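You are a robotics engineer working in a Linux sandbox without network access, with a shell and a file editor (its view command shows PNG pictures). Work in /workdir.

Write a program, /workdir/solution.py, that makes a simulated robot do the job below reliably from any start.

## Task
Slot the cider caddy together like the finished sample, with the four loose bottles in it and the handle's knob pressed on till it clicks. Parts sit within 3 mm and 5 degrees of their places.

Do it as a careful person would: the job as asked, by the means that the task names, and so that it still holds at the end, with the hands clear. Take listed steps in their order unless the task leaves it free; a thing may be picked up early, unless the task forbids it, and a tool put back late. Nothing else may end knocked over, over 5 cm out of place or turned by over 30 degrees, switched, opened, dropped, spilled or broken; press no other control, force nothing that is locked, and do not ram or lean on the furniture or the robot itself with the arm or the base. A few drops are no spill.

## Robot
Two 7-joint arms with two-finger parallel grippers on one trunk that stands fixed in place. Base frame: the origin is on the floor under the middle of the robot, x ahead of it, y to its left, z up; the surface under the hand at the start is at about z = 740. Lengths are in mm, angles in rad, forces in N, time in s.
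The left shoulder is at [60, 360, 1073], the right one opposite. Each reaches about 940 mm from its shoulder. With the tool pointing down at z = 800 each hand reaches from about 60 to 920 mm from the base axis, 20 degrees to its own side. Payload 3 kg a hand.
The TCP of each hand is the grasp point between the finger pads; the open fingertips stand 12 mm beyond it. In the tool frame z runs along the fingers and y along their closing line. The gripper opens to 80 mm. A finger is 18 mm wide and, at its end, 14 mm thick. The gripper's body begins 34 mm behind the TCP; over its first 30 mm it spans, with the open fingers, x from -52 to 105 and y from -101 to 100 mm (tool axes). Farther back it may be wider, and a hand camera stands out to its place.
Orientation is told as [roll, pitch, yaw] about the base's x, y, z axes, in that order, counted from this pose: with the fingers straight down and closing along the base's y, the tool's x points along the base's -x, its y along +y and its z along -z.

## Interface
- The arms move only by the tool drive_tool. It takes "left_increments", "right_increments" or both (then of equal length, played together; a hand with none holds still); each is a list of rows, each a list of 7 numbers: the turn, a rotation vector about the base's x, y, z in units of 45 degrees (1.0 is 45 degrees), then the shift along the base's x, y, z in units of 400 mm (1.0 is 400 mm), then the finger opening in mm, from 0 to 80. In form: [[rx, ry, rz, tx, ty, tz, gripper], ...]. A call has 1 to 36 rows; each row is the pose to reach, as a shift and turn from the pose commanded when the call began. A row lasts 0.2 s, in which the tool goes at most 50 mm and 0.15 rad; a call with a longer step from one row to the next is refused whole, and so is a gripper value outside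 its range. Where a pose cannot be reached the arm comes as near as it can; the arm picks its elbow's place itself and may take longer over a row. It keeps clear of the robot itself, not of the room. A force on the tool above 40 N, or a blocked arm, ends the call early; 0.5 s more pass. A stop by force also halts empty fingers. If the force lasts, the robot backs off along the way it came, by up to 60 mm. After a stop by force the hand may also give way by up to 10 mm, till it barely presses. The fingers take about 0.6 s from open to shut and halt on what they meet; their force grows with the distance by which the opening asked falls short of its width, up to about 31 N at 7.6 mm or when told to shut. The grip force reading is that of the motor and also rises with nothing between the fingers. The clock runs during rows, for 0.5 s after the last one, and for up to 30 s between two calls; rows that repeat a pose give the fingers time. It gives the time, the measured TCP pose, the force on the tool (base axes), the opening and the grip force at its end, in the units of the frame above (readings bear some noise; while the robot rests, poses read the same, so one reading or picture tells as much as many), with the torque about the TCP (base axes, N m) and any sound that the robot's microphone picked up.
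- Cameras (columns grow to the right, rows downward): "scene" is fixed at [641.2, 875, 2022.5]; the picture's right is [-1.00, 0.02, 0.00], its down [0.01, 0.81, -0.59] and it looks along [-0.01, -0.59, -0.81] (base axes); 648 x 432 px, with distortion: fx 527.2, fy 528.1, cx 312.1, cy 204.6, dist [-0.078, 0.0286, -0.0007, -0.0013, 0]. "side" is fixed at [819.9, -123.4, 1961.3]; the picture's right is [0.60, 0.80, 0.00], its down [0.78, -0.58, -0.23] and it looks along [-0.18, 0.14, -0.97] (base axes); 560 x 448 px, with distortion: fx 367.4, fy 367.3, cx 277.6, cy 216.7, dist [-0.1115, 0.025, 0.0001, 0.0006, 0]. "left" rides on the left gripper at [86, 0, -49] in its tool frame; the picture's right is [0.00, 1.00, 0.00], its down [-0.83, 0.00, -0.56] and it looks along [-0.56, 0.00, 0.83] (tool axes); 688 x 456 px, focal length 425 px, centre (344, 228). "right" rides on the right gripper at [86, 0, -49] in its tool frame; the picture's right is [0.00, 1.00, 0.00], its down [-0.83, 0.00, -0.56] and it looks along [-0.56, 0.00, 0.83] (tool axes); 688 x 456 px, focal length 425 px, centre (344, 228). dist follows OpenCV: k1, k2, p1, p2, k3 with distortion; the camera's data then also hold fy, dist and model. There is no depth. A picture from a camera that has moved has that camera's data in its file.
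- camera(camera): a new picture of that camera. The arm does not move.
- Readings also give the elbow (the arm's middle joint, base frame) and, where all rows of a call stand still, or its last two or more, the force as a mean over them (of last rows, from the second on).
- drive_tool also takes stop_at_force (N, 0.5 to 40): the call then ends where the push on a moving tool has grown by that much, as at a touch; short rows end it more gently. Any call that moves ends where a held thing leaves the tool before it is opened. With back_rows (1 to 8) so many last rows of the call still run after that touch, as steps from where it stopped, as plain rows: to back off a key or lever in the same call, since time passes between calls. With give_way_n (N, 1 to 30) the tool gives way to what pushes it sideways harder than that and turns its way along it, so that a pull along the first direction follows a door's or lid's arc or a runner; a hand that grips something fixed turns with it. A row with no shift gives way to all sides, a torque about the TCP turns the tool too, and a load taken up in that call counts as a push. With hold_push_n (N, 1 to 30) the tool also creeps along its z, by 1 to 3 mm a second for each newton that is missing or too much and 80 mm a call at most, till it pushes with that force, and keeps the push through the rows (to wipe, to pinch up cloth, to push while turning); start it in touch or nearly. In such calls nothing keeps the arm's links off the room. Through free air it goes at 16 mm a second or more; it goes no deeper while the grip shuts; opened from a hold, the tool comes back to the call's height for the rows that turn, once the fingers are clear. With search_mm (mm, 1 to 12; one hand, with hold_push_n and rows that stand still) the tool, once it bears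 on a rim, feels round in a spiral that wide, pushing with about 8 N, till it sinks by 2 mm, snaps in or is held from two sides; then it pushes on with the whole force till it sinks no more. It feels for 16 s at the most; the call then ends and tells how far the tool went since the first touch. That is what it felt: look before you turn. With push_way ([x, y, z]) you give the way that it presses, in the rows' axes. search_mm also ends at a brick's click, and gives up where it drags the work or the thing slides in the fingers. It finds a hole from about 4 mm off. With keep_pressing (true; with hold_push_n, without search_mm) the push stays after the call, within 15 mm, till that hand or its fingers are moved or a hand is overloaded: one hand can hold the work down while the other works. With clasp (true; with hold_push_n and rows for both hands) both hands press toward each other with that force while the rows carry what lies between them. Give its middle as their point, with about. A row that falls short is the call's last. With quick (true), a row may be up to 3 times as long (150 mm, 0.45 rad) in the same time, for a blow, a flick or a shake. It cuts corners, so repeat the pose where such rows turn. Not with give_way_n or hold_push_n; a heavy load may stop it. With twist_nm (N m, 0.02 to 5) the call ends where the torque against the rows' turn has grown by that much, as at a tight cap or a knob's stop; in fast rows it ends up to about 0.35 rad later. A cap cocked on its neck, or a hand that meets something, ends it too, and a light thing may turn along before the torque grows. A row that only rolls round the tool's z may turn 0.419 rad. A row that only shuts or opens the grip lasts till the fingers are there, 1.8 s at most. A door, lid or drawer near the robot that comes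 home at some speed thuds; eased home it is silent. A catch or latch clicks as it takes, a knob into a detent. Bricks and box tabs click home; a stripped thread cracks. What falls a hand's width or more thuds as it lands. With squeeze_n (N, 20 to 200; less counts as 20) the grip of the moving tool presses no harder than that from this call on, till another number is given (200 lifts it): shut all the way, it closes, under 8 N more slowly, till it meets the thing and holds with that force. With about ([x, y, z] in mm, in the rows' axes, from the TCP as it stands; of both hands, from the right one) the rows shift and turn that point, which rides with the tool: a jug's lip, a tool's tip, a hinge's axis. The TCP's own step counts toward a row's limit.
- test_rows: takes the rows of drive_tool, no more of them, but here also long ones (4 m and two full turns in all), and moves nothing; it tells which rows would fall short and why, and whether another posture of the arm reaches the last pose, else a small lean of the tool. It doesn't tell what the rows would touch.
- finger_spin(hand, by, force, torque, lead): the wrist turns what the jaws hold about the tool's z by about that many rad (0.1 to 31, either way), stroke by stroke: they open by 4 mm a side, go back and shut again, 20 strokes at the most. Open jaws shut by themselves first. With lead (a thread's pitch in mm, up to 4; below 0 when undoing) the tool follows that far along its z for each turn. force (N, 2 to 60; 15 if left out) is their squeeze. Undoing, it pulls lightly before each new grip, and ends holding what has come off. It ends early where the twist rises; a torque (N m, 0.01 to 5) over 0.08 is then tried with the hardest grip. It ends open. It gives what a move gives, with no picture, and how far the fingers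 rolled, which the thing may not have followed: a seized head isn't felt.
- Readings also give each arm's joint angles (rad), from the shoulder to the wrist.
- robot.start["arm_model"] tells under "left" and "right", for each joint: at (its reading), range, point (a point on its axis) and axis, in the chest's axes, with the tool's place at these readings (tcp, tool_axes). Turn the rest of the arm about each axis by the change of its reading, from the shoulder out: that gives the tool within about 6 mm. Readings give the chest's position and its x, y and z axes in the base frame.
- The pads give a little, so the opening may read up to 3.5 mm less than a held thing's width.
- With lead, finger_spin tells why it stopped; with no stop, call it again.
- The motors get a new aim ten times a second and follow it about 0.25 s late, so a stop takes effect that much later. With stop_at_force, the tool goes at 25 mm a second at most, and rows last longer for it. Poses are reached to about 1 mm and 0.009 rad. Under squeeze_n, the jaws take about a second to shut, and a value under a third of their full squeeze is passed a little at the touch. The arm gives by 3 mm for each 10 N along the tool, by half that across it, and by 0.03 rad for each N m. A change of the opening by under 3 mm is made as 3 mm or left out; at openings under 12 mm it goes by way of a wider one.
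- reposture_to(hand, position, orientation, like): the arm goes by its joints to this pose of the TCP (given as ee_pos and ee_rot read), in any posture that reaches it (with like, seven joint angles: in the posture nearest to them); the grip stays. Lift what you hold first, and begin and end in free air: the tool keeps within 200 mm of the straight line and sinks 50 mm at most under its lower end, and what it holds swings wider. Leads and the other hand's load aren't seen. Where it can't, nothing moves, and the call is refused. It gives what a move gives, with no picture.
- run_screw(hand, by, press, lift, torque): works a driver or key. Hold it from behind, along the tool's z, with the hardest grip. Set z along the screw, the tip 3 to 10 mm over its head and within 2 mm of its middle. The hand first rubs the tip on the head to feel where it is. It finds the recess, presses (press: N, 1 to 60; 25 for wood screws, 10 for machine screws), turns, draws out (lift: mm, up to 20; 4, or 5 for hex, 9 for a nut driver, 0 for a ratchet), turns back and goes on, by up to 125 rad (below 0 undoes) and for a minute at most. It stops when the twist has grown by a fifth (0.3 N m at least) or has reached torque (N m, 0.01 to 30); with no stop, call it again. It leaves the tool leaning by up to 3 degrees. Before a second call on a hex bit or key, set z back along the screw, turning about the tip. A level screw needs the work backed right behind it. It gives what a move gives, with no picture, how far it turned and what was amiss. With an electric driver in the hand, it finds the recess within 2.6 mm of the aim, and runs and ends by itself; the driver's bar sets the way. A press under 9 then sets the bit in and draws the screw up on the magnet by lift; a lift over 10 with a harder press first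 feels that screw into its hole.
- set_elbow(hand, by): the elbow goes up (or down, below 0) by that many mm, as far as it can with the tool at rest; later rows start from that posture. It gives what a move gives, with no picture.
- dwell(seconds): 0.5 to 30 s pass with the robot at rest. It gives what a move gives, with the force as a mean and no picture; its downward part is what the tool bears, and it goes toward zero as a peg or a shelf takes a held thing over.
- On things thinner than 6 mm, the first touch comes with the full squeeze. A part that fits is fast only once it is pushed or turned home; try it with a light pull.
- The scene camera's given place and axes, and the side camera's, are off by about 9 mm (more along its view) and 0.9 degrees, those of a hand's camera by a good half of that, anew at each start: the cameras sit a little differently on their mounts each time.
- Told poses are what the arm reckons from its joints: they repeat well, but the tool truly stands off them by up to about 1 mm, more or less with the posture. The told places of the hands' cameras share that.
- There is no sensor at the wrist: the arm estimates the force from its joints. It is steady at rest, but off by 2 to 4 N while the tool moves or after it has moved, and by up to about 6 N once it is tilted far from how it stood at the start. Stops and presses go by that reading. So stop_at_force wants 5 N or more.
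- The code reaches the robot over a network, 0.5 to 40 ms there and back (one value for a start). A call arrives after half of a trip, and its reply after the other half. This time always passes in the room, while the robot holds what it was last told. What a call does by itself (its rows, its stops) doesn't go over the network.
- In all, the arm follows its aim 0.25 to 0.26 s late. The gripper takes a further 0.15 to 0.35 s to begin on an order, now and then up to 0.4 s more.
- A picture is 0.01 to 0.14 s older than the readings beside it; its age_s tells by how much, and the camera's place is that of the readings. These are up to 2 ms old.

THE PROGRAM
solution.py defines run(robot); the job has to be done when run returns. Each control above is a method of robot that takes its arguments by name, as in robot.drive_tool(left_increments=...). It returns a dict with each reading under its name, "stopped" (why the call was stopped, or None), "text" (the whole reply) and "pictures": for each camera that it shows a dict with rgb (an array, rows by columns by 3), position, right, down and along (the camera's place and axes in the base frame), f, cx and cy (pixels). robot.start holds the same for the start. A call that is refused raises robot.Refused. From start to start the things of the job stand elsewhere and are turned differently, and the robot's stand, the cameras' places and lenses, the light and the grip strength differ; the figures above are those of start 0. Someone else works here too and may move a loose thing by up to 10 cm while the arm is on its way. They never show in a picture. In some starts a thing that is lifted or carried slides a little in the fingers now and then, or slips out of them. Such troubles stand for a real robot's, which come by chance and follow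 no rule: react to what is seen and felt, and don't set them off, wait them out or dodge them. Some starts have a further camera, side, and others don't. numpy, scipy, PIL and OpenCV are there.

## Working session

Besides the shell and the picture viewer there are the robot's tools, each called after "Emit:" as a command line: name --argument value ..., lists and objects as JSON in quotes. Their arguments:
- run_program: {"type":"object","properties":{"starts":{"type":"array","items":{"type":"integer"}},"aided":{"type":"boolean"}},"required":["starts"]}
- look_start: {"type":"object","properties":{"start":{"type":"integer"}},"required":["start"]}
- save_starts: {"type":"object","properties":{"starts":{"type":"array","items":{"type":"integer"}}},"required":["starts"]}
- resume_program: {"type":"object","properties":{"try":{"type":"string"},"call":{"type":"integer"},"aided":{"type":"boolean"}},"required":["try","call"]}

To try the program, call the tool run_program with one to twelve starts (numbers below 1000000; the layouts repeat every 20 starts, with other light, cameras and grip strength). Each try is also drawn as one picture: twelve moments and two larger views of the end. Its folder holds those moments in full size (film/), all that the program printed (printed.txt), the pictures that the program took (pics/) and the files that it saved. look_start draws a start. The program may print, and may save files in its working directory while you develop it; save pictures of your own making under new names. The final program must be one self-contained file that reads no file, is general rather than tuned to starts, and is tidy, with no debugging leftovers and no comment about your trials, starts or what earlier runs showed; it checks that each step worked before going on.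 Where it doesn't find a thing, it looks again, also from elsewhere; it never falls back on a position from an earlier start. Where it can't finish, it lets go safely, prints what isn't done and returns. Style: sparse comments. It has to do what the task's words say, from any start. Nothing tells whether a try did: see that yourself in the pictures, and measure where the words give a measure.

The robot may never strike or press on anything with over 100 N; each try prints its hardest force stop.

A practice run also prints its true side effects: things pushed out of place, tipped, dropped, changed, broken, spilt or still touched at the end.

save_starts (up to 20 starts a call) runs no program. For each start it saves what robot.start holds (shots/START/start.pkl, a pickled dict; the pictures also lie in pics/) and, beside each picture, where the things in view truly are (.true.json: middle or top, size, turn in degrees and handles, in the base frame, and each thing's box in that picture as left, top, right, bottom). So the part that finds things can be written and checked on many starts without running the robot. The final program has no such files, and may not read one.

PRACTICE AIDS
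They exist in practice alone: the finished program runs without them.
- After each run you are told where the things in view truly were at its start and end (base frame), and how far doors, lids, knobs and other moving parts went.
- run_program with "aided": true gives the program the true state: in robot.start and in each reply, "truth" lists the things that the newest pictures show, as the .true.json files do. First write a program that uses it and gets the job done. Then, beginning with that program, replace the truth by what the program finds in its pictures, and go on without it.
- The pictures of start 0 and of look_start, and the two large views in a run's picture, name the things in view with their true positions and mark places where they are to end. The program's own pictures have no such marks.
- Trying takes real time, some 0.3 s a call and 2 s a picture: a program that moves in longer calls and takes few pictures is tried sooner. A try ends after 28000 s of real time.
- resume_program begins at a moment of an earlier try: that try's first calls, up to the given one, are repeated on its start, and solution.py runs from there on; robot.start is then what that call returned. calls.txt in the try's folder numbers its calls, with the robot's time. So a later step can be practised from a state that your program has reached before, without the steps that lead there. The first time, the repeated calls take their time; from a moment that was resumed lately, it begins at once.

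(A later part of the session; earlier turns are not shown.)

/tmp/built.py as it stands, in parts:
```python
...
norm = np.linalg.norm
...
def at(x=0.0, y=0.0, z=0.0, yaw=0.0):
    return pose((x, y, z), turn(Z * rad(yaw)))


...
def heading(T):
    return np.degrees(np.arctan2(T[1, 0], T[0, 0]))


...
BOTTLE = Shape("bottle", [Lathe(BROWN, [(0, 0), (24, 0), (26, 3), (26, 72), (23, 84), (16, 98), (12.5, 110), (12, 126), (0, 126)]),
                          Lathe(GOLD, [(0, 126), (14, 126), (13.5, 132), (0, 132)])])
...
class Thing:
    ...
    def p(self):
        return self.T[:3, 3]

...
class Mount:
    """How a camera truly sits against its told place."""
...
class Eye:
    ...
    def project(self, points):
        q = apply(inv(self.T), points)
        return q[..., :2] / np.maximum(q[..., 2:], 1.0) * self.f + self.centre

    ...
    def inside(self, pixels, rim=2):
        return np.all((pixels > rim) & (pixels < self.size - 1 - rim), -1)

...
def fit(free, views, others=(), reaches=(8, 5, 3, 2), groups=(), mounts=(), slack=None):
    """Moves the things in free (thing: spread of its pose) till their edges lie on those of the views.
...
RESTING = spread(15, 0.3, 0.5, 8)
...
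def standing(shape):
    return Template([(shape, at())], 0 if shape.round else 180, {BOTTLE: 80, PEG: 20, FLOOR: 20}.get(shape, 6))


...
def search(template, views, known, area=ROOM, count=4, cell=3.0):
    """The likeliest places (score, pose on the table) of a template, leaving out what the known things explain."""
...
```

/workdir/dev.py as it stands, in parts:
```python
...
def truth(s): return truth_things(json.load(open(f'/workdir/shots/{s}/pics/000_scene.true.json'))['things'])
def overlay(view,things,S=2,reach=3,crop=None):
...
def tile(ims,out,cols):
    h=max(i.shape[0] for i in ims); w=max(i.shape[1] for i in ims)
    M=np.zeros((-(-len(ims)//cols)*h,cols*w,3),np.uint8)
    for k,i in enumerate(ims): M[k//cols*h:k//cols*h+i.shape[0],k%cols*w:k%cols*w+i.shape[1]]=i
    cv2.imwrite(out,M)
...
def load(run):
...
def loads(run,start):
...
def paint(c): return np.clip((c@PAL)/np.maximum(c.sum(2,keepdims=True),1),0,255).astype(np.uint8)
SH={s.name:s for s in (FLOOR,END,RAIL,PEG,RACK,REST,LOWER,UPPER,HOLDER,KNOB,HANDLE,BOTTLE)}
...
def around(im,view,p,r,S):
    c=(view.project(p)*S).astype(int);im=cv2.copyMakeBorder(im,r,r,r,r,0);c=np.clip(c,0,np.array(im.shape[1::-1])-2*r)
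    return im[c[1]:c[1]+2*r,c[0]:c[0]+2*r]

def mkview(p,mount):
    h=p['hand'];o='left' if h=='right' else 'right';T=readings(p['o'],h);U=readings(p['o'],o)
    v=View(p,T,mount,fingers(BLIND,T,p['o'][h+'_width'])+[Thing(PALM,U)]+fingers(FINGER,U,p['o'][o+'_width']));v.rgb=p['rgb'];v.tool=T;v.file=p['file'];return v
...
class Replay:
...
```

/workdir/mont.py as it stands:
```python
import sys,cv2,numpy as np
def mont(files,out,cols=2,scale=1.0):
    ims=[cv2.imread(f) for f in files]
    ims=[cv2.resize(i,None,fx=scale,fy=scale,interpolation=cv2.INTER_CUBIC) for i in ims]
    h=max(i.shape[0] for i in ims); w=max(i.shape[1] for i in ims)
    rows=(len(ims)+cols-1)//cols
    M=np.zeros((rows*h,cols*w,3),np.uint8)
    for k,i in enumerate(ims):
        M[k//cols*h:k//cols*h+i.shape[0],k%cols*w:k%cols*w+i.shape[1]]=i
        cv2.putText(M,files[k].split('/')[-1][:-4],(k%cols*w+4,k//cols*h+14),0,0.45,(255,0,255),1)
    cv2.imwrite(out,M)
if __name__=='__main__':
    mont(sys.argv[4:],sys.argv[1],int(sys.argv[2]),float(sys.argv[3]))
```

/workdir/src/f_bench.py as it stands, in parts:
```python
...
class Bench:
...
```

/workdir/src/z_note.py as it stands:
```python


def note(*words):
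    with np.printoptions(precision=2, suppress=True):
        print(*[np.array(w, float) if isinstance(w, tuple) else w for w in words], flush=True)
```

Emit:
run_program --starts '[12,13,14,15,16,17,18,19]' --aided true

```text
start 12: the program ran to its end; ended at 165 s after 105 calls; force stops 0; side effects: none; picture: runs/008_start12/film.png
truly, at the start (base frame, mm): caddy floor middle [656.0, 69.0, 754.0], turned 82.0 degrees; caddy divider middle [654.0, 270.0, 778.0], turned 6.0 degrees; caddy divider middle [764.0, -145.0, 778.0], turned -19.0 degrees; caddy end middle [642.0, 380.0, 849.0], turned 6.0 degrees; locking peg middle [438.0, 52.0, 766.0], turned -26.0 degrees; caddy rail middle [648.0, 325.0, 773.0], turned 6.0 degrees; caddy end middle [728.0, -249.0, 849.0], turned -19.0 degrees; locking peg middle [734.0, -324.0, 766.0], turned 36.0 degrees; caddy rail middle [746.0, -197.0, 773.0], turned -19.0 degrees; pear cider bottle middle [893.0, 376.0, 806.0], turned -64.0 degrees; pear cider bottle middle [603.0, 468.0, 806.0], turned -103.0 degrees; pear cider bottle middle [398.0, -246.0, 806.0], turned -126.0 degrees; pear cider bottle middle [819.0, -342.0, 806.0], turned -5.0 degrees; caddy handle middle [501.0, 195.0, 764.0], turned 14.0 degrees; handle knob middle [656.0, -344.0, 751.0], turned 23.0 degrees; key holder middle [500.0, -190.0, 755.0], turned -90.0 degrees
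truly, at the end (base frame, mm): caddy floor middle [656.0, 69.0, 754.0], turned 82.0 degrees; caddy divider middle [654.0, 270.0, 778.0], turned 6.0 degrees; caddy divider middle [764.0, -145.0, 778.0], turned -19.0 degrees; caddy end middle [642.0, 380.0, 849.0], turned 6.0 degrees; locking peg middle [438.0, 52.0, 766.0], turned -26.0 degrees; caddy rail middle [648.0, 325.0, 773.0], turned 6.0 degrees; caddy end middle [728.0, -249.0, 849.0], turned -19.0 degrees; locking peg middle [734.0, -324.0, 766.0], turned 36.0 degrees; caddy rail middle [746.0, -197.0, 773.0], turned -19.0 degrees; pear cider bottle middle [893.0, 376.0, 806.0], turned -64.0 degrees; pear cider bottle middle [603.0, 468.0, 806.0], turned -103.0 degrees; pear cider bottle middle [398.0, -246.0, 806.0], turned -126.0 degrees; pear cider bottle middle [819.0, -342.0, 806.0], turned -5.0 degrees; caddy handle middle [501.0, 195.0, 764.0], turned 14.0 degrees; handle knob middle [656.0, -344.0, 751.0], turned 23.0 degrees
cpu 30.689983083999998
no clear way for the left arm
no clear way for the left arm
the right camera cannot get a view of the lower divider
the right camera cannot get a view of the lower divider
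the right camera cannot get a view of the lower divider
no clear way for the right arm
no clear way for the right arm

start 13: the program ran to its end; ended at 162 s after 105 calls; force stops 0; side effects: none; picture: runs/008_start13/film.png
truly, at the start (base frame, mm): caddy floor middle [697.0, 68.0, 754.0], turned -3.0 degrees; caddy divider middle [723.0, 207.0, 778.0], turned 10.0 degrees; caddy divider middle [744.0, -76.0, 778.0], turned -5.0 degrees; caddy end middle [704.0, 316.0, 849.0], turned 10.0 degrees; locking peg middle [776.0, -250.0, 766.0], turned -88.0 degrees; caddy rail middle [713.0, 261.0, 773.0], turned 10.0 degrees; caddy end middle [734.0, -185.0, 849.0], turned -5.0 degrees; locking peg middle [490.0, 49.0, 766.0], turned 61.0 degrees; caddy rail middle [739.0, -131.0, 773.0], turned -5.0 degrees; pear cider bottle middle [760.0, 422.0, 806.0], turned 96.0 degrees; pear cider bottle middle [587.0, 487.0, 806.0], turned -3.0 degrees; pear cider bottle middle [513.0, -348.0, 806.0], turned -171.0 degrees; pear cider bottle middle [562.0, -455.0, 806.0], turned 97.0 degrees; caddy handle middle [529.0, 247.0, 764.0], turned 19.0 degrees; handle knob middle [632.0, -279.0, 751.0], turned 138.0 degrees; grooved holder middle [713.0, 261.0, 754.0], turned -80.0 degrees
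truly, at the end (base frame, mm): caddy floor middle [697.0, 68.0, 754.0], turned -3.0 degrees; caddy divider middle [723.0, 207.0, 778.0], turned 10.0 degrees; caddy divider middle [744.0, -76.0, 778.0], turned -5.0 degrees; caddy end middle [704.0, 316.0, 849.0], turned 10.0 degrees; locking peg middle [776.0, -250.0, 766.0], turned -88.0 degrees; caddy rail middle [713.0, 261.0, 773.0], turned 10.0 degrees; caddy end middle [734.0, -185.0, 849.0], turned -5.0 degrees; locking peg middle [490.0, 49.0, 766.0], turned 61.0 degrees; caddy rail middle [739.0, -131.0, 773.0], turned -5.0 degrees; pear cider bottle middle [760.0, 422.0, 806.0], turned 96.0 degrees; pear cider bottle middle [587.0, 487.0, 806.0], turned -3.0 degrees; pear cider bottle middle [513.0, -348.0, 806.0], turned -171.0 degrees; pear cider bottle middle [562.0, -455.0, 806.0], turned 97.0 degrees; caddy handle middle [529.0, 247.0, 764.0], turned 19.0 degrees; handle knob middle [632.0, -279.0, 751.0], turned 138.0 degrees
cpu 30.126345252
no clear way for the left arm
no clear way for the left arm
the right camera cannot get a view of the lower divider
the right camera cannot get a view of the lower divider
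the right camera cannot get a view of the lower divider
no clear way for the right arm
no clear way for the right arm

start 14: the program ran to its end; ended at 173 s after 107 calls; force stops 0; side effects: none; picture: runs/008_start14/film.png
truly, at the start (base frame, mm): caddy floor middle [625.0, 47.0, 754.0], turned -29.0 degrees; caddy divider middle [686.0, 272.0, 778.0], turned 7.0 degrees; caddy divider middle [729.0, -190.0, 778.0], turned 1.0 degrees; caddy end middle [673.0, 381.0, 849.0], turned 7.0 degrees; locking peg middle [431.0, -152.0, 766.0], turned 114.0 degrees; caddy rail middle [679.0, 327.0, 773.0], turned 7.0 degrees; caddy end middle [732.0, -300.0, 849.0], turned 1.0 degrees; locking peg middle [615.0, -436.0, 766.0], turned -129.0 degrees; caddy rail middle [731.0, -245.0, 773.0], turned 1.0 degrees; pear cider bottle middle [510.0, 438.0, 806.0], turned 126.0 degrees; pear cider bottle middle [864.0, 366.0, 806.0], turned -76.0 degrees; pear cider bottle middle [581.0, -319.0, 806.0], turned -13.0 degrees; pear cider bottle middle [513.0, -414.0, 806.0], turned 143.0 degrees; caddy handle middle [460.0, 270.0, 764.0], turned 14.0 degrees; handle knob middle [719.0, -121.0, 751.0], turned -138.0 degrees; handle rest middle [461.0, 269.0, 752.0], turned -76.0 degrees
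truly, at the end (base frame, mm): caddy floor middle [625.0, 47.0, 754.0], turned -29.0 degrees; caddy divider middle [686.0, 272.0, 778.0], turned 7.0 degrees; caddy divider middle [729.0, -190.0, 778.0], turned 1.0 degrees; caddy end middle [673.0, 381.0, 849.0], turned 7.0 degrees; locking peg middle [431.0, -152.0, 766.0], turned 114.0 degrees; caddy rail middle [679.0, 327.0, 773.0], turned 7.0 degrees; caddy end middle [732.0, -300.0, 849.0], turned 1.0 degrees; locking peg middle [615.0, -436.0, 766.0], turned -129.0 degrees; caddy rail middle [731.0, -245.0, 773.0], turned 1.0 degrees; pear cider bottle middle [510.0, 438.0, 806.0], turned 126.0 degrees; pear cider bottle middle [864.0, 366.0, 806.0], turned -76.0 degrees; pear cider bottle middle [581.0, -319.0, 806.0], turned -13.0 degrees; pear cider bottle middle [513.0, -414.0, 806.0], turned 143.0 degrees; caddy handle middle [460.0, 270.0, 764.0], turned 14.0 degrees; handle knob middle [719.0, -121.0, 751.0], turned -138.0 degrees; handle rest middle [461.0, 269.0, 752.0], turned -76.0 degrees
cpu 28.804705639999998
no clear way for the left arm
no clear way for the left arm
the right camera cannot get a view of the lower divider
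the right camera cannot get a view of the lower divider
the right camera cannot get a view of the lower divider
no clear way for the right arm
no clear way for the right arm

start 15: the program ran to its end; ended at 156 s after 93 calls; force stops 0; side effects: none; picture: runs/008_start15/film.png
truly, at the start (base frame, mm): caddy floor middle [805.0, -42.0, 754.0], turned 88.0 degrees; caddy divider middle [765.0, 145.0, 778.0], turned -1.0 degrees; caddy divider middle [863.0, -220.0, 778.0], turned -11.0 degrees; caddy end middle [767.0, 255.0, 849.0], turned -1.0 degrees; locking peg middle [542.0, 55.0, 766.0], turned -82.0 degrees; caddy rail middle [766.0, 200.0, 773.0], turned -1.0 degrees; caddy end middle [842.0, -328.0, 849.0], turned -11.0 degrees; locking peg middle [675.0, -308.0, 766.0], turned 142.0 degrees; caddy rail middle [852.0, -274.0, 773.0], turned -11.0 degrees; pear cider bottle middle [845.0, 440.0, 806.0], turned -121.0 degrees; pear cider bottle middle [610.0, 19.0, 806.0], turned 63.0 degrees; pear cider bottle middle [725.0, -393.0, 806.0], turned 90.0 degrees; pear cider bottle middle [703.0, -564.0, 806.0], turned 90.0 degrees; caddy handle middle [540.0, 179.0, 764.0], turned -1.0 degrees; handle knob middle [582.0, -360.0, 751.0], turned 44.0 degrees; key holder middle [600.0, -240.0, 755.0], turned -90.0 degrees
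truly, at the end (base frame, mm): caddy floor middle [805.0, -42.0, 754.0], turned 88.0 degrees; caddy divider middle [765.0, 145.0, 778.0], turned -1.0 degrees; caddy divider middle [863.0, -220.0, 778.0], turned -11.0 degrees; caddy end middle [767.0, 255.0, 849.0], turned -1.0 degrees; locking peg middle [542.0, 55.0, 766.0], turned -82.0 degrees; caddy rail middle [766.0, 200.0, 773.0], turned -1.0 degrees; caddy end middle [842.0, -328.0, 849.0], turned -11.0 degrees; locking peg middle [675.0, -308.0, 766.0], turned 142.0 degrees; caddy rail middle [852.0, -274.0, 773.0], turned -11.0 degrees; pear cider bottle middle [845.0, 440.0, 806.0], turned -121.0 degrees; pear cider bottle middle [610.0, 19.0, 806.0], turned 63.0 degrees; pear cider bottle middle [725.0, -393.0, 806.0], turned 90.0 degrees; pear cider bottle middle [703.0, -564.0, 806.0], turned 90.0 degrees; caddy handle middle [540.0, 179.0, 764.0], turned -1.0 degrees; handle knob middle [582.0, -360.0, 751.0], turned 44.0 degrees
cpu 32.035499793
the left camera cannot get a view of the lower divider
the left camera cannot get a view of the lower divider
the left camera cannot get a view of the lower divider
no clear way for the left arm
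no clear way for the left arm
the right camera cannot get a view of the lower divider
the right camera cannot get a view of the lower divider
the right camera cannot get a view of the lower divider
no clear way for the right arm
no clear way for the right arm

start 16: the program ran to its end; ended at 160 s after 99 calls; force stops 0; side effects: none; picture: runs/008_start16/film.png
truly, at the start (base frame, mm): caddy floor middle [649.0, 11.0, 754.0], turned 171.0 degrees; caddy divider middle [697.0, 204.0, 778.0], turned 11.0 degrees; caddy divider middle [797.0, -204.0, 778.0], turned 9.0 degrees; caddy end middle [677.0, 312.0, 849.0], turned 11.0 degrees; locking peg middle [571.0, -412.0, 766.0], turned 126.0 degrees; caddy rail middle [687.0, 258.0, 773.0], turned 11.0 degrees; caddy end middle [814.0, -313.0, 849.0], turned 9.0 degrees; locking peg middle [550.0, -112.0, 766.0], turned -22.0 degrees; caddy rail middle [806.0, -258.0, 773.0], turned 9.0 degrees; pear cider bottle middle [723.0, 430.0, 806.0], turned 123.0 degrees; pear cider bottle middle [626.0, 407.0, 806.0], turned 15.0 degrees; pear cider bottle middle [811.0, -412.0, 806.0], turned 97.0 degrees; pear cider bottle middle [668.0, -472.0, 806.0], turned -25.0 degrees; caddy handle middle [488.0, 190.0, 764.0], turned 2.0 degrees; handle knob middle [500.0, -114.0, 751.0], turned -16.0 degrees; key holder middle [550.0, -240.0, 755.0], turned -90.0 degrees
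truly, at the end (base frame, mm): caddy floor middle [649.0, 11.0, 754.0], turned 171.0 degrees; caddy divider middle [697.0, 204.0, 778.0], turned 11.0 degrees; caddy divider middle [797.0, -204.0, 778.0], turned 9.0 degrees; caddy end middle [677.0, 312.0, 849.0], turned 11.0 degrees; locking peg middle [571.0, -412.0, 766.0], turned 126.0 degrees; caddy rail middle [687.0, 258.0, 773.0], turned 11.0 degrees; caddy end middle [814.0, -313.0, 849.0], turned 9.0 degrees; locking peg middle [550.0, -112.0, 766.0], turned -22.0 degrees; caddy rail middle [806.0, -258.0, 773.0], turned 9.0 degrees; pear cider bottle middle [723.0, 430.0, 806.0], turned 123.0 degrees; pear cider bottle middle [626.0, 407.0, 806.0], turned 15.0 degrees; pear cider bottle middle [811.0, -412.0, 806.0], turned 97.0 degrees; pear cider bottle middle [668.0, -472.0, 806.0], turned -25.0 degrees; caddy handle middle [488.0, 190.0, 764.0], turned 2.0 degrees; handle knob middle [500.0, -114.0, 751.0], turned -16.0 degrees
cpu 30.143835944
the left camera cannot get a view of the lower divider
the left camera cannot get a view of the lower divider
no clear way for the left arm
no clear way for the left arm
the right camera cannot get a view of the lower divider
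the right camera cannot get a view of the lower divider
the right camera cannot get a view of the lower divider
no clear way for the right arm
no clear way for the right arm

start 17: the program ran to its end; ended at 178 s after 116 calls; force stops 0; side effects: none; picture: runs/008_start17/film.png
truly, at the start (base frame, mm): caddy floor middle [575.0, 40.0, 754.0], turned 176.0 degrees; caddy divider middle [811.0, 210.0, 778.0], turned 20.0 degrees; caddy divider middle [708.0, -176.0, 778.0], turned 7.0 degrees; caddy end middle [772.0, 313.0, 849.0], turned 20.0 degrees; locking peg middle [843.0, -326.0, 766.0], turned -22.0 degrees; caddy rail middle [791.0, 262.0, 773.0], turned 20.0 degrees; caddy end middle [723.0, -285.0, 849.0], turned 7.0 degrees; locking peg middle [618.0, -337.0, 766.0], turned 96.0 degrees; caddy rail middle [716.0, -230.0, 773.0], turned 7.0 degrees; pear cider bottle middle [640.0, 428.0, 806.0], turned -124.0 degrees; pear cider bottle middle [877.0, 452.0, 806.0], turned 110.0 degrees; pear cider bottle middle [852.0, -404.0, 806.0], turned -20.0 degrees; pear cider bottle middle [547.0, -371.0, 806.0], turned -166.0 degrees; caddy handle middle [589.0, 278.0, 764.0], turned -3.0 degrees; handle knob middle [493.0, -196.0, 751.0], turned -171.0 degrees; key holder middle [550.0, -190.0, 755.0], turned -90.0 degrees
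truly, at the end (base frame, mm): caddy floor middle [575.0, 40.0, 754.0], turned 176.0 degrees; caddy divider middle [811.0, 210.0, 778.0], turned 20.0 degrees; caddy divider middle [708.0, -176.0, 778.0], turned 7.0 degrees; caddy end middle [772.0, 313.0, 849.0], turned 20.0 degrees; locking peg middle [843.0, -326.0, 766.0], turned -22.0 degrees; caddy rail middle [791.0, 262.0, 773.0], turned 20.0 degrees; caddy end middle [723.0, -285.0, 849.0], turned 7.0 degrees; locking peg middle [618.0, -337.0, 766.0], turned 96.0 degrees; caddy rail middle [716.0, -230.0, 773.0], turned 7.0 degrees; pear cider bottle middle [640.0, 428.0, 806.0], turned -124.0 degrees; pear cider bottle middle [877.0, 452.0, 806.0], turned 110.0 degrees; pear cider bottle middle [852.0, -404.0, 806.0], turned -20.0 degrees; pear cider bottle middle [547.0, -371.0, 806.0], turned -166.0 degrees; caddy handle middle [589.0, 278.0, 764.0], turned -3.0 degrees; handle knob middle [493.0, -196.0, 751.0], turned -171.0 degrees
cpu 28.651717701000003
no clear way for the left arm
no clear way for the left arm
no clear way for the right arm
no clear way for the right arm

start 18: the program ran to its end; ended at 164 s after 102 calls; force stops 0; side effects: none; picture: runs/008_start18/film.png
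truly, at the start (base frame, mm): caddy floor middle [621.0, 35.0, 754.0], turned -98.0 degrees; caddy divider middle [737.0, 240.0, 778.0], turned 4.0 degrees; caddy divider middle [691.0, -139.0, 778.0], turned -12.0 degrees; caddy end middle [730.0, 350.0, 849.0], turned 4.0 degrees; locking peg middle [478.0, 31.0, 766.0], turned -80.0 degrees; caddy rail middle [734.0, 295.0, 773.0], turned 4.0 degrees; caddy end middle [669.0, -247.0, 849.0], turned -12.0 degrees; locking peg middle [462.0, -97.0, 766.0], turned -149.0 degrees; caddy rail middle [680.0, -193.0, 773.0], turned -12.0 degrees; pear cider bottle middle [700.0, 499.0, 806.0], turned 94.0 degrees; pear cider bottle middle [540.0, 455.0, 806.0], turned 108.0 degrees; pear cider bottle middle [551.0, -355.0, 806.0], turned 114.0 degrees; pear cider bottle middle [661.0, -472.0, 806.0], turned -150.0 degrees; caddy handle middle [445.0, 175.0, 764.0], turned 5.0 degrees; handle knob middle [499.0, -25.0, 751.0], turned -172.0 degrees; key holder middle [500.0, -190.0, 755.0], turned -90.0 degrees
truly, at the end (base frame, mm): caddy floor middle [621.0, 35.0, 754.0], turned -98.0 degrees; caddy divider middle [737.0, 240.0, 778.0], turned 4.0 degrees; caddy divider middle [691.0, -139.0, 778.0], turned -12.0 degrees; caddy end middle [730.0, 350.0, 849.0], turned 4.0 degrees; locking peg middle [478.0, 31.0, 766.0], turned -80.0 degrees; caddy rail middle [734.0, 295.0, 773.0], turned 4.0 degrees; caddy end middle [669.0, -247.0, 849.0], turned -12.0 degrees; locking peg middle [462.0, -97.0, 766.0], turned -149.0 degrees; caddy rail middle [680.0, -193.0, 773.0], turned -12.0 degrees; pear cider bottle middle [700.0, 499.0, 806.0], turned 94.0 degrees; pear cider bottle middle [540.0, 455.0, 806.0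], turned 108.0 degrees; pear cider bottle middle [551.0, -355.0, 806.0], turned 114.0 degrees; pear cider bottle middle [661.0, -472.0, 806.0], turned -150.0 degrees; caddy handle middle [445.0, 175.0, 764.0], turned 5.0 degrees; handle knob middle [499.0, -25.0, 751.0], turned -172.0 degrees
cpu 29.78135365
the left camera cannot get a view of the lower divider
no clear way for the left arm
no clear way for the left arm
the right camera cannot get a view of the lower divider
the right camera cannot get a view of the lower divider
the right camera cannot get a view of the lower divider
no clear way for the right arm
no clear way for the right arm

start 19: the program ran to its end; ended at 185 s after 109 calls; force stops 0; side effects: none; picture: runs/008_start19/film.png
truly, at the start (base frame, mm): caddy floor middle [578.0, 127.0, 754.0], turned -117.0 degrees; caddy divider middle [784.0, 350.0, 778.0], turned 30.0 degrees; caddy divider middle [781.0, -67.0, 778.0], turned -11.0 degrees; caddy end middle [729.0, 446.0, 849.0], turned 30.0 degrees; locking peg middle [552.0, -207.0, 766.0], turned -95.0 degrees; caddy rail middle [757.0, 398.0, 773.0], turned 30.0 degrees; caddy end middle [760.0, -175.0, 849.0], turned -11.0 degrees; locking peg middle [480.0, -77.0, 766.0], turned 133.0 degrees; caddy rail middle [770.0, -121.0, 773.0], turned -11.0 degrees; pear cider bottle middle [839.0, 545.0, 806.0], turned -72.0 degrees; pear cider bottle middle [690.0, 612.0, 806.0], turned -99.0 degrees; pear cider bottle middle [686.0, -286.0, 806.0], turned -51.0 degrees; pear cider bottle middle [804.0, -297.0, 806.0], turned 5.0 degrees; caddy handle middle [519.0, 398.0, 764.0], turned -14.0 degrees; handle knob middle [642.0, -371.0, 751.0], turned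 141.0 degrees; grooved holder middle [770.0, -121.0, 754.0], turned -101.0 degrees
truly, at the end (base frame, mm): caddy floor middle [578.0, 127.0, 754.0], turned -117.0 degrees; caddy divider middle [784.0, 350.0, 778.0], turned 30.0 degrees; caddy divider middle [781.0, -67.0, 778.0], turned -11.0 degrees; caddy end middle [729.0, 446.0, 849.0], turned 30.0 degrees; locking peg middle [552.0, -207.0, 766.0], turned -95.0 degrees; caddy rail middle [757.0, 398.0, 773.0], turned 30.0 degrees; caddy end middle [760.0, -175.0, 849.0], turned -11.0 degrees; locking peg middle [480.0, -77.0, 766.0], turned 133.0 degrees; caddy rail middle [770.0, -121.0, 773.0], turned -11.0 degrees; pear cider bottle middle [839.0, 545.0, 806.0], turned -72.0 degrees; pear cider bottle middle [690.0, 612.0, 806.0], turned -99.0 degrees; pear cider bottle middle [686.0, -286.0, 806.0], turned -51.0 degrees; pear cider bottle middle [804.0, -297.0, 806.0], turned 5.0 degrees; caddy handle middle [519.0, 398.0, 764.0], turned -14.0 degrees; handle knob middle [642.0, -371.0, 751.0], turned 141.0 degrees; handle rest middle [520.0, 397.0, 752.0], turned -104.0 degrees
cpu 28.651284172
no clear way for the left arm
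no clear way for the left arm
the right camera cannot get a view of the lower divider
the right camera cannot get a view of the lower divider
the right camera cannot get a view of the lower divider
no clear way for the right arm
no clear way for the right arm
```

```bash
cd /workdir
cat > t.py <<'EOF'
from dev import *
for s in range(12,20):
    th,ms,ol=pickle.load(open(f'runs/008_start{s}/world.pkl','rb'));th=[Thing(SH[n],T) for n,T in th];tr=truth(s)
    err=[(min(norm(k.middle-t.middle) for k in th if k.name==t.name),t.name) for t in tr]
    print(s,th[1].p,round(heading(th[1].T)),[(round(float(e),1),n) for e,n in err if e>1.5],ol.min(0),ol.max(0))
EOF
python t.py; python mont.py v/m.png 3 0.9 $(ls runs/008_start17/pics/*.png | grep -v /000_ | tail -6) $(ls runs/008_start19/pics/*.png | grep -v /000_ | tail -3)
```

```text
12 [906.87 121.55 740.05] 70 [(431.3, 'bottle')] [ 392. -620.] [1108.  680.]
13 [957.92 184.93 740.87] 83 [(1.7, 'peg'), (1.5, 'bottle'), (1.6, 'bottle'), (2.4, 'rest')] [ 444. -572.] [1160.  728.]
14 [872.16 140.33 740.12] 85 [(1.6, 'lower divider'), (1.5, 'bottle'), (2.1, 'bottle'), (1.8, 'handle')] [ 392. -616.] [1108.  676.]
15 [1034.35    7.    739.9 ] 53 [] [ 492. -668.] [1208.  628.]
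16 [977.45  57.99 740.82] 50 [(1.8, 'rest')] [ 440. -668.] [1160.  632.]
17 [841.21  23.12 739.95] 82 [(1.7, 'rest')] [ 440. -620.] [1160.  680.]
18 [933.05  46.6  739.57] 56 [] [ 392. -620.] [1108.  676.]
19 [841.66 124.86 739.83] 59 [(1.6, 'bottle')] [ 440. -516.] [1156.  776.]
```

View /workdir/v/m.png

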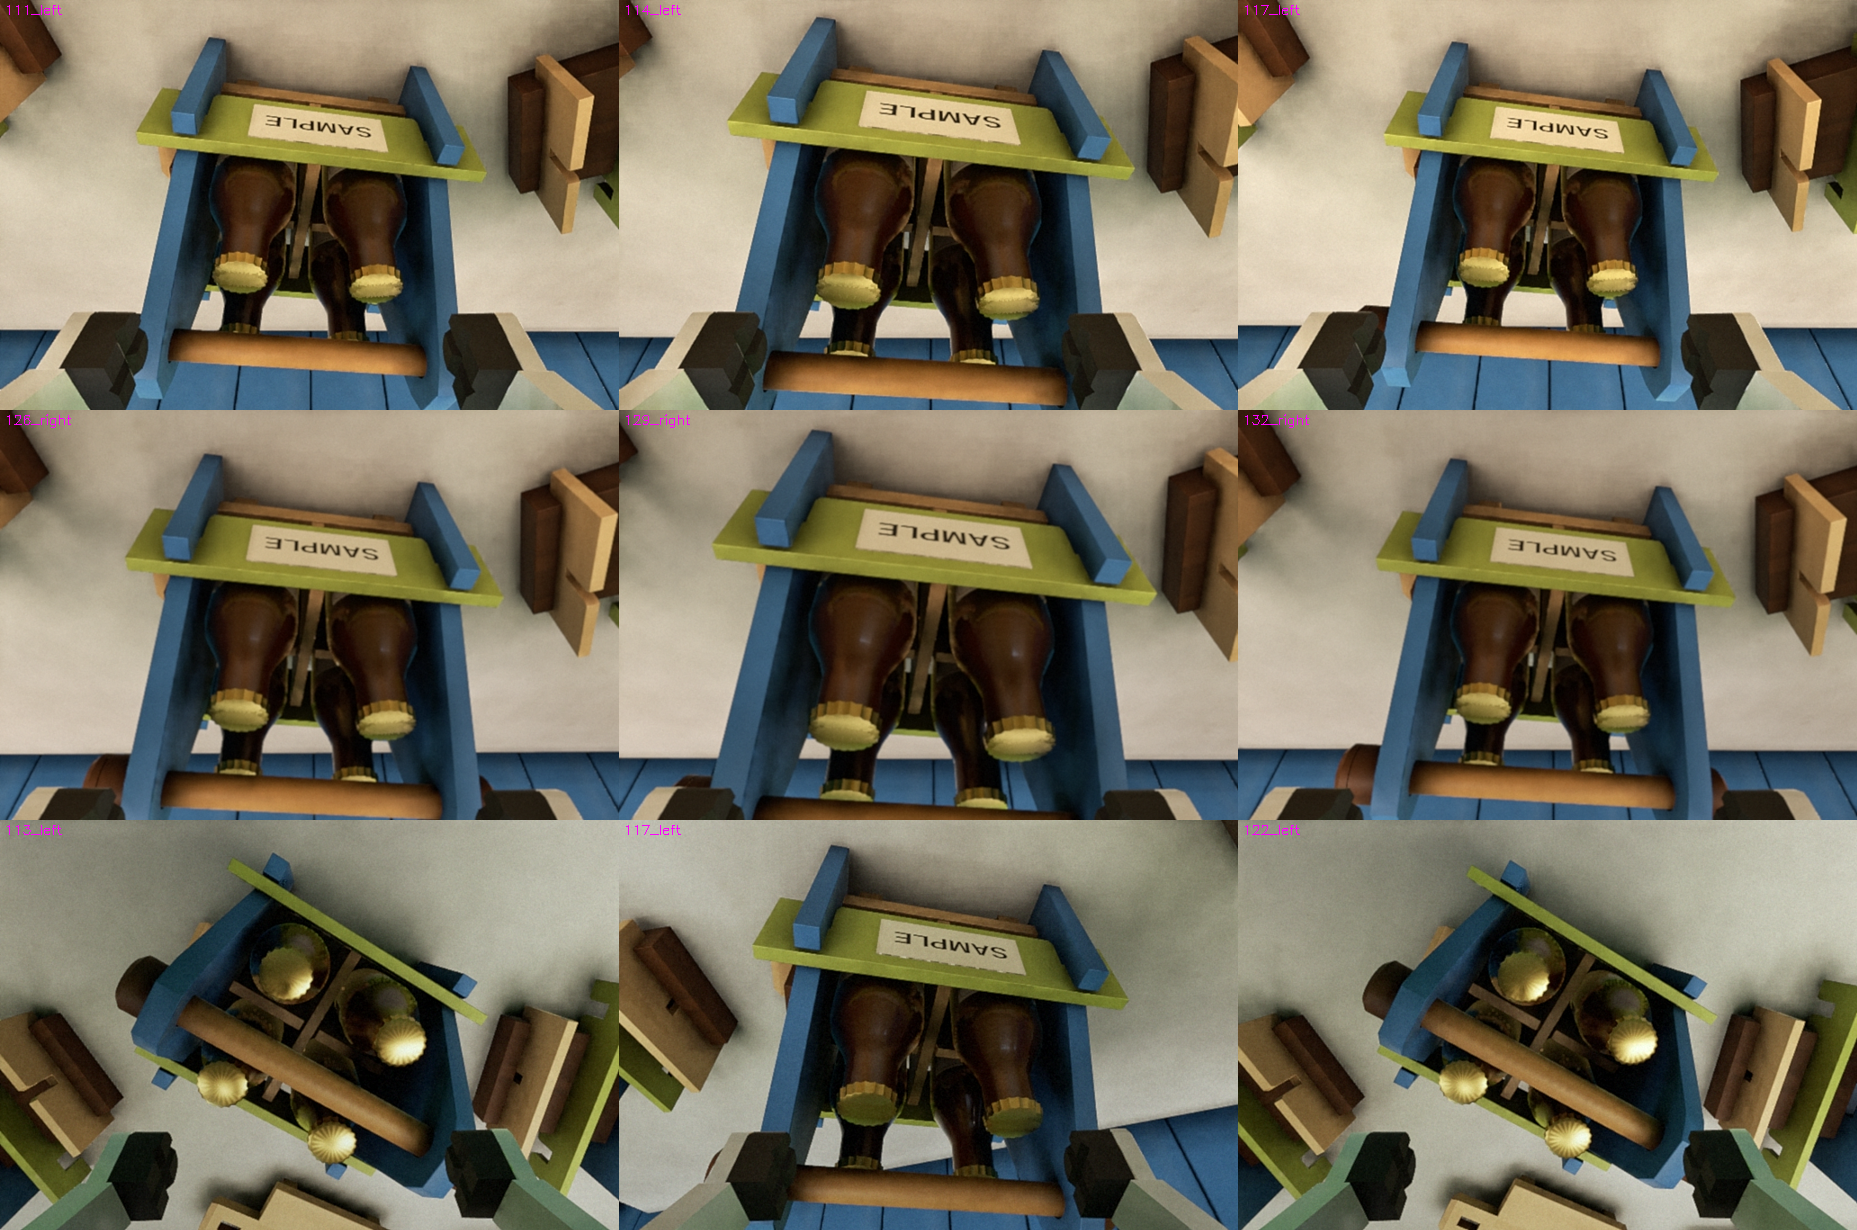

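```bash
cd /workdir && cat >> dev.py <<'EOF'
def world(run,s):
    th,ms,ol=pickle.load(open(f'/workdir/runs/{run:03d}_start{s}/world.pkl','rb'));m={h:Mount() for h in ms}
    for h in m: m[h].T=ms[h]
    log,pics=loads(run,s)
    return [mkview(p,m[p['hand']]) for p in pics],[Thing(SH[n],T) for n,T in th],m
EOF
cat > t.py <<'EOF'
from dev import *
vs,th,m=world(8,12)
print([t.p for t in th if t.shape is BOTTLE][4:])
known=[t for k,t in enumerate(th) if t.shape is not BOTTLE or k<16]
for sc,T in search(standing(BOTTLE),vs[:18],known,count=7):
    t=Thing(BOTTLE,T);print(sc,T[:3,3],fit({t:RESTING},vs[:18],known,(12,7,4,2))[t],t.p)
b=Thing(BOTTLE,at(398,-246,740));ims=[]
for v in vs:
    if v.inside(v.project(b.middle),-30): ims+=[around(overlay(v,[b],S=2),v,b.middle,150,2),around(cv2.resize(paint(v.classes),None,fx=2,fy=2),v,b.middle,150,2)]
for b in [t for t in th if t.shape is BOTTLE][4:6]:
  for v in vs:
    if v.inside(v.project(b.middle),30): ims+=[around(overlay(v,[b],S=2),v,b.middle,150,2),around(cv2.resize(paint(v.classes),None,fx=2,fy=2),v,b.middle,150,2)]
tile(ims[:24],'v/m.png',6)
EOF
python t.py
```

```text
[array([892.8, 377.1, 739.5]), array([ 818.48, -342.64,  739.54]), array([601.84, 467.85, 739.83]), array([892.8 , 376.99, 739.57])]
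0.86007744 [889. 376. 740.] (np.float64(0.6446280991735537), 847) [892.9  376.9  739.96]
0.7853651 [ 814. -341.  740.] (np.float64(0.5773955773955773), 814) [ 818.61 -342.3   739.75]
0.5514916 [601. 466. 740.] (np.float64(0.5771230502599654), 577) [601.95 467.93 740.07]
0.48687056 [ 403. -239.  740.] (np.float64(0.5251141552511416), 438) [ 395.79 -246.34  739.73]
0.4405593 [520. 658. 740.] (np.float64(0.11594202898550725), 207) [519.16 655.88 740.  ]
0.30712694 [658. 661. 740.] (np.float64(0.11455847255369929), 419) [657.74 663.07 740.02]
0.29552338 [ 511. -620.  740.] (np.float64(0.03278688524590164), 183) [ 508.02 -618.94  740.  ]
```

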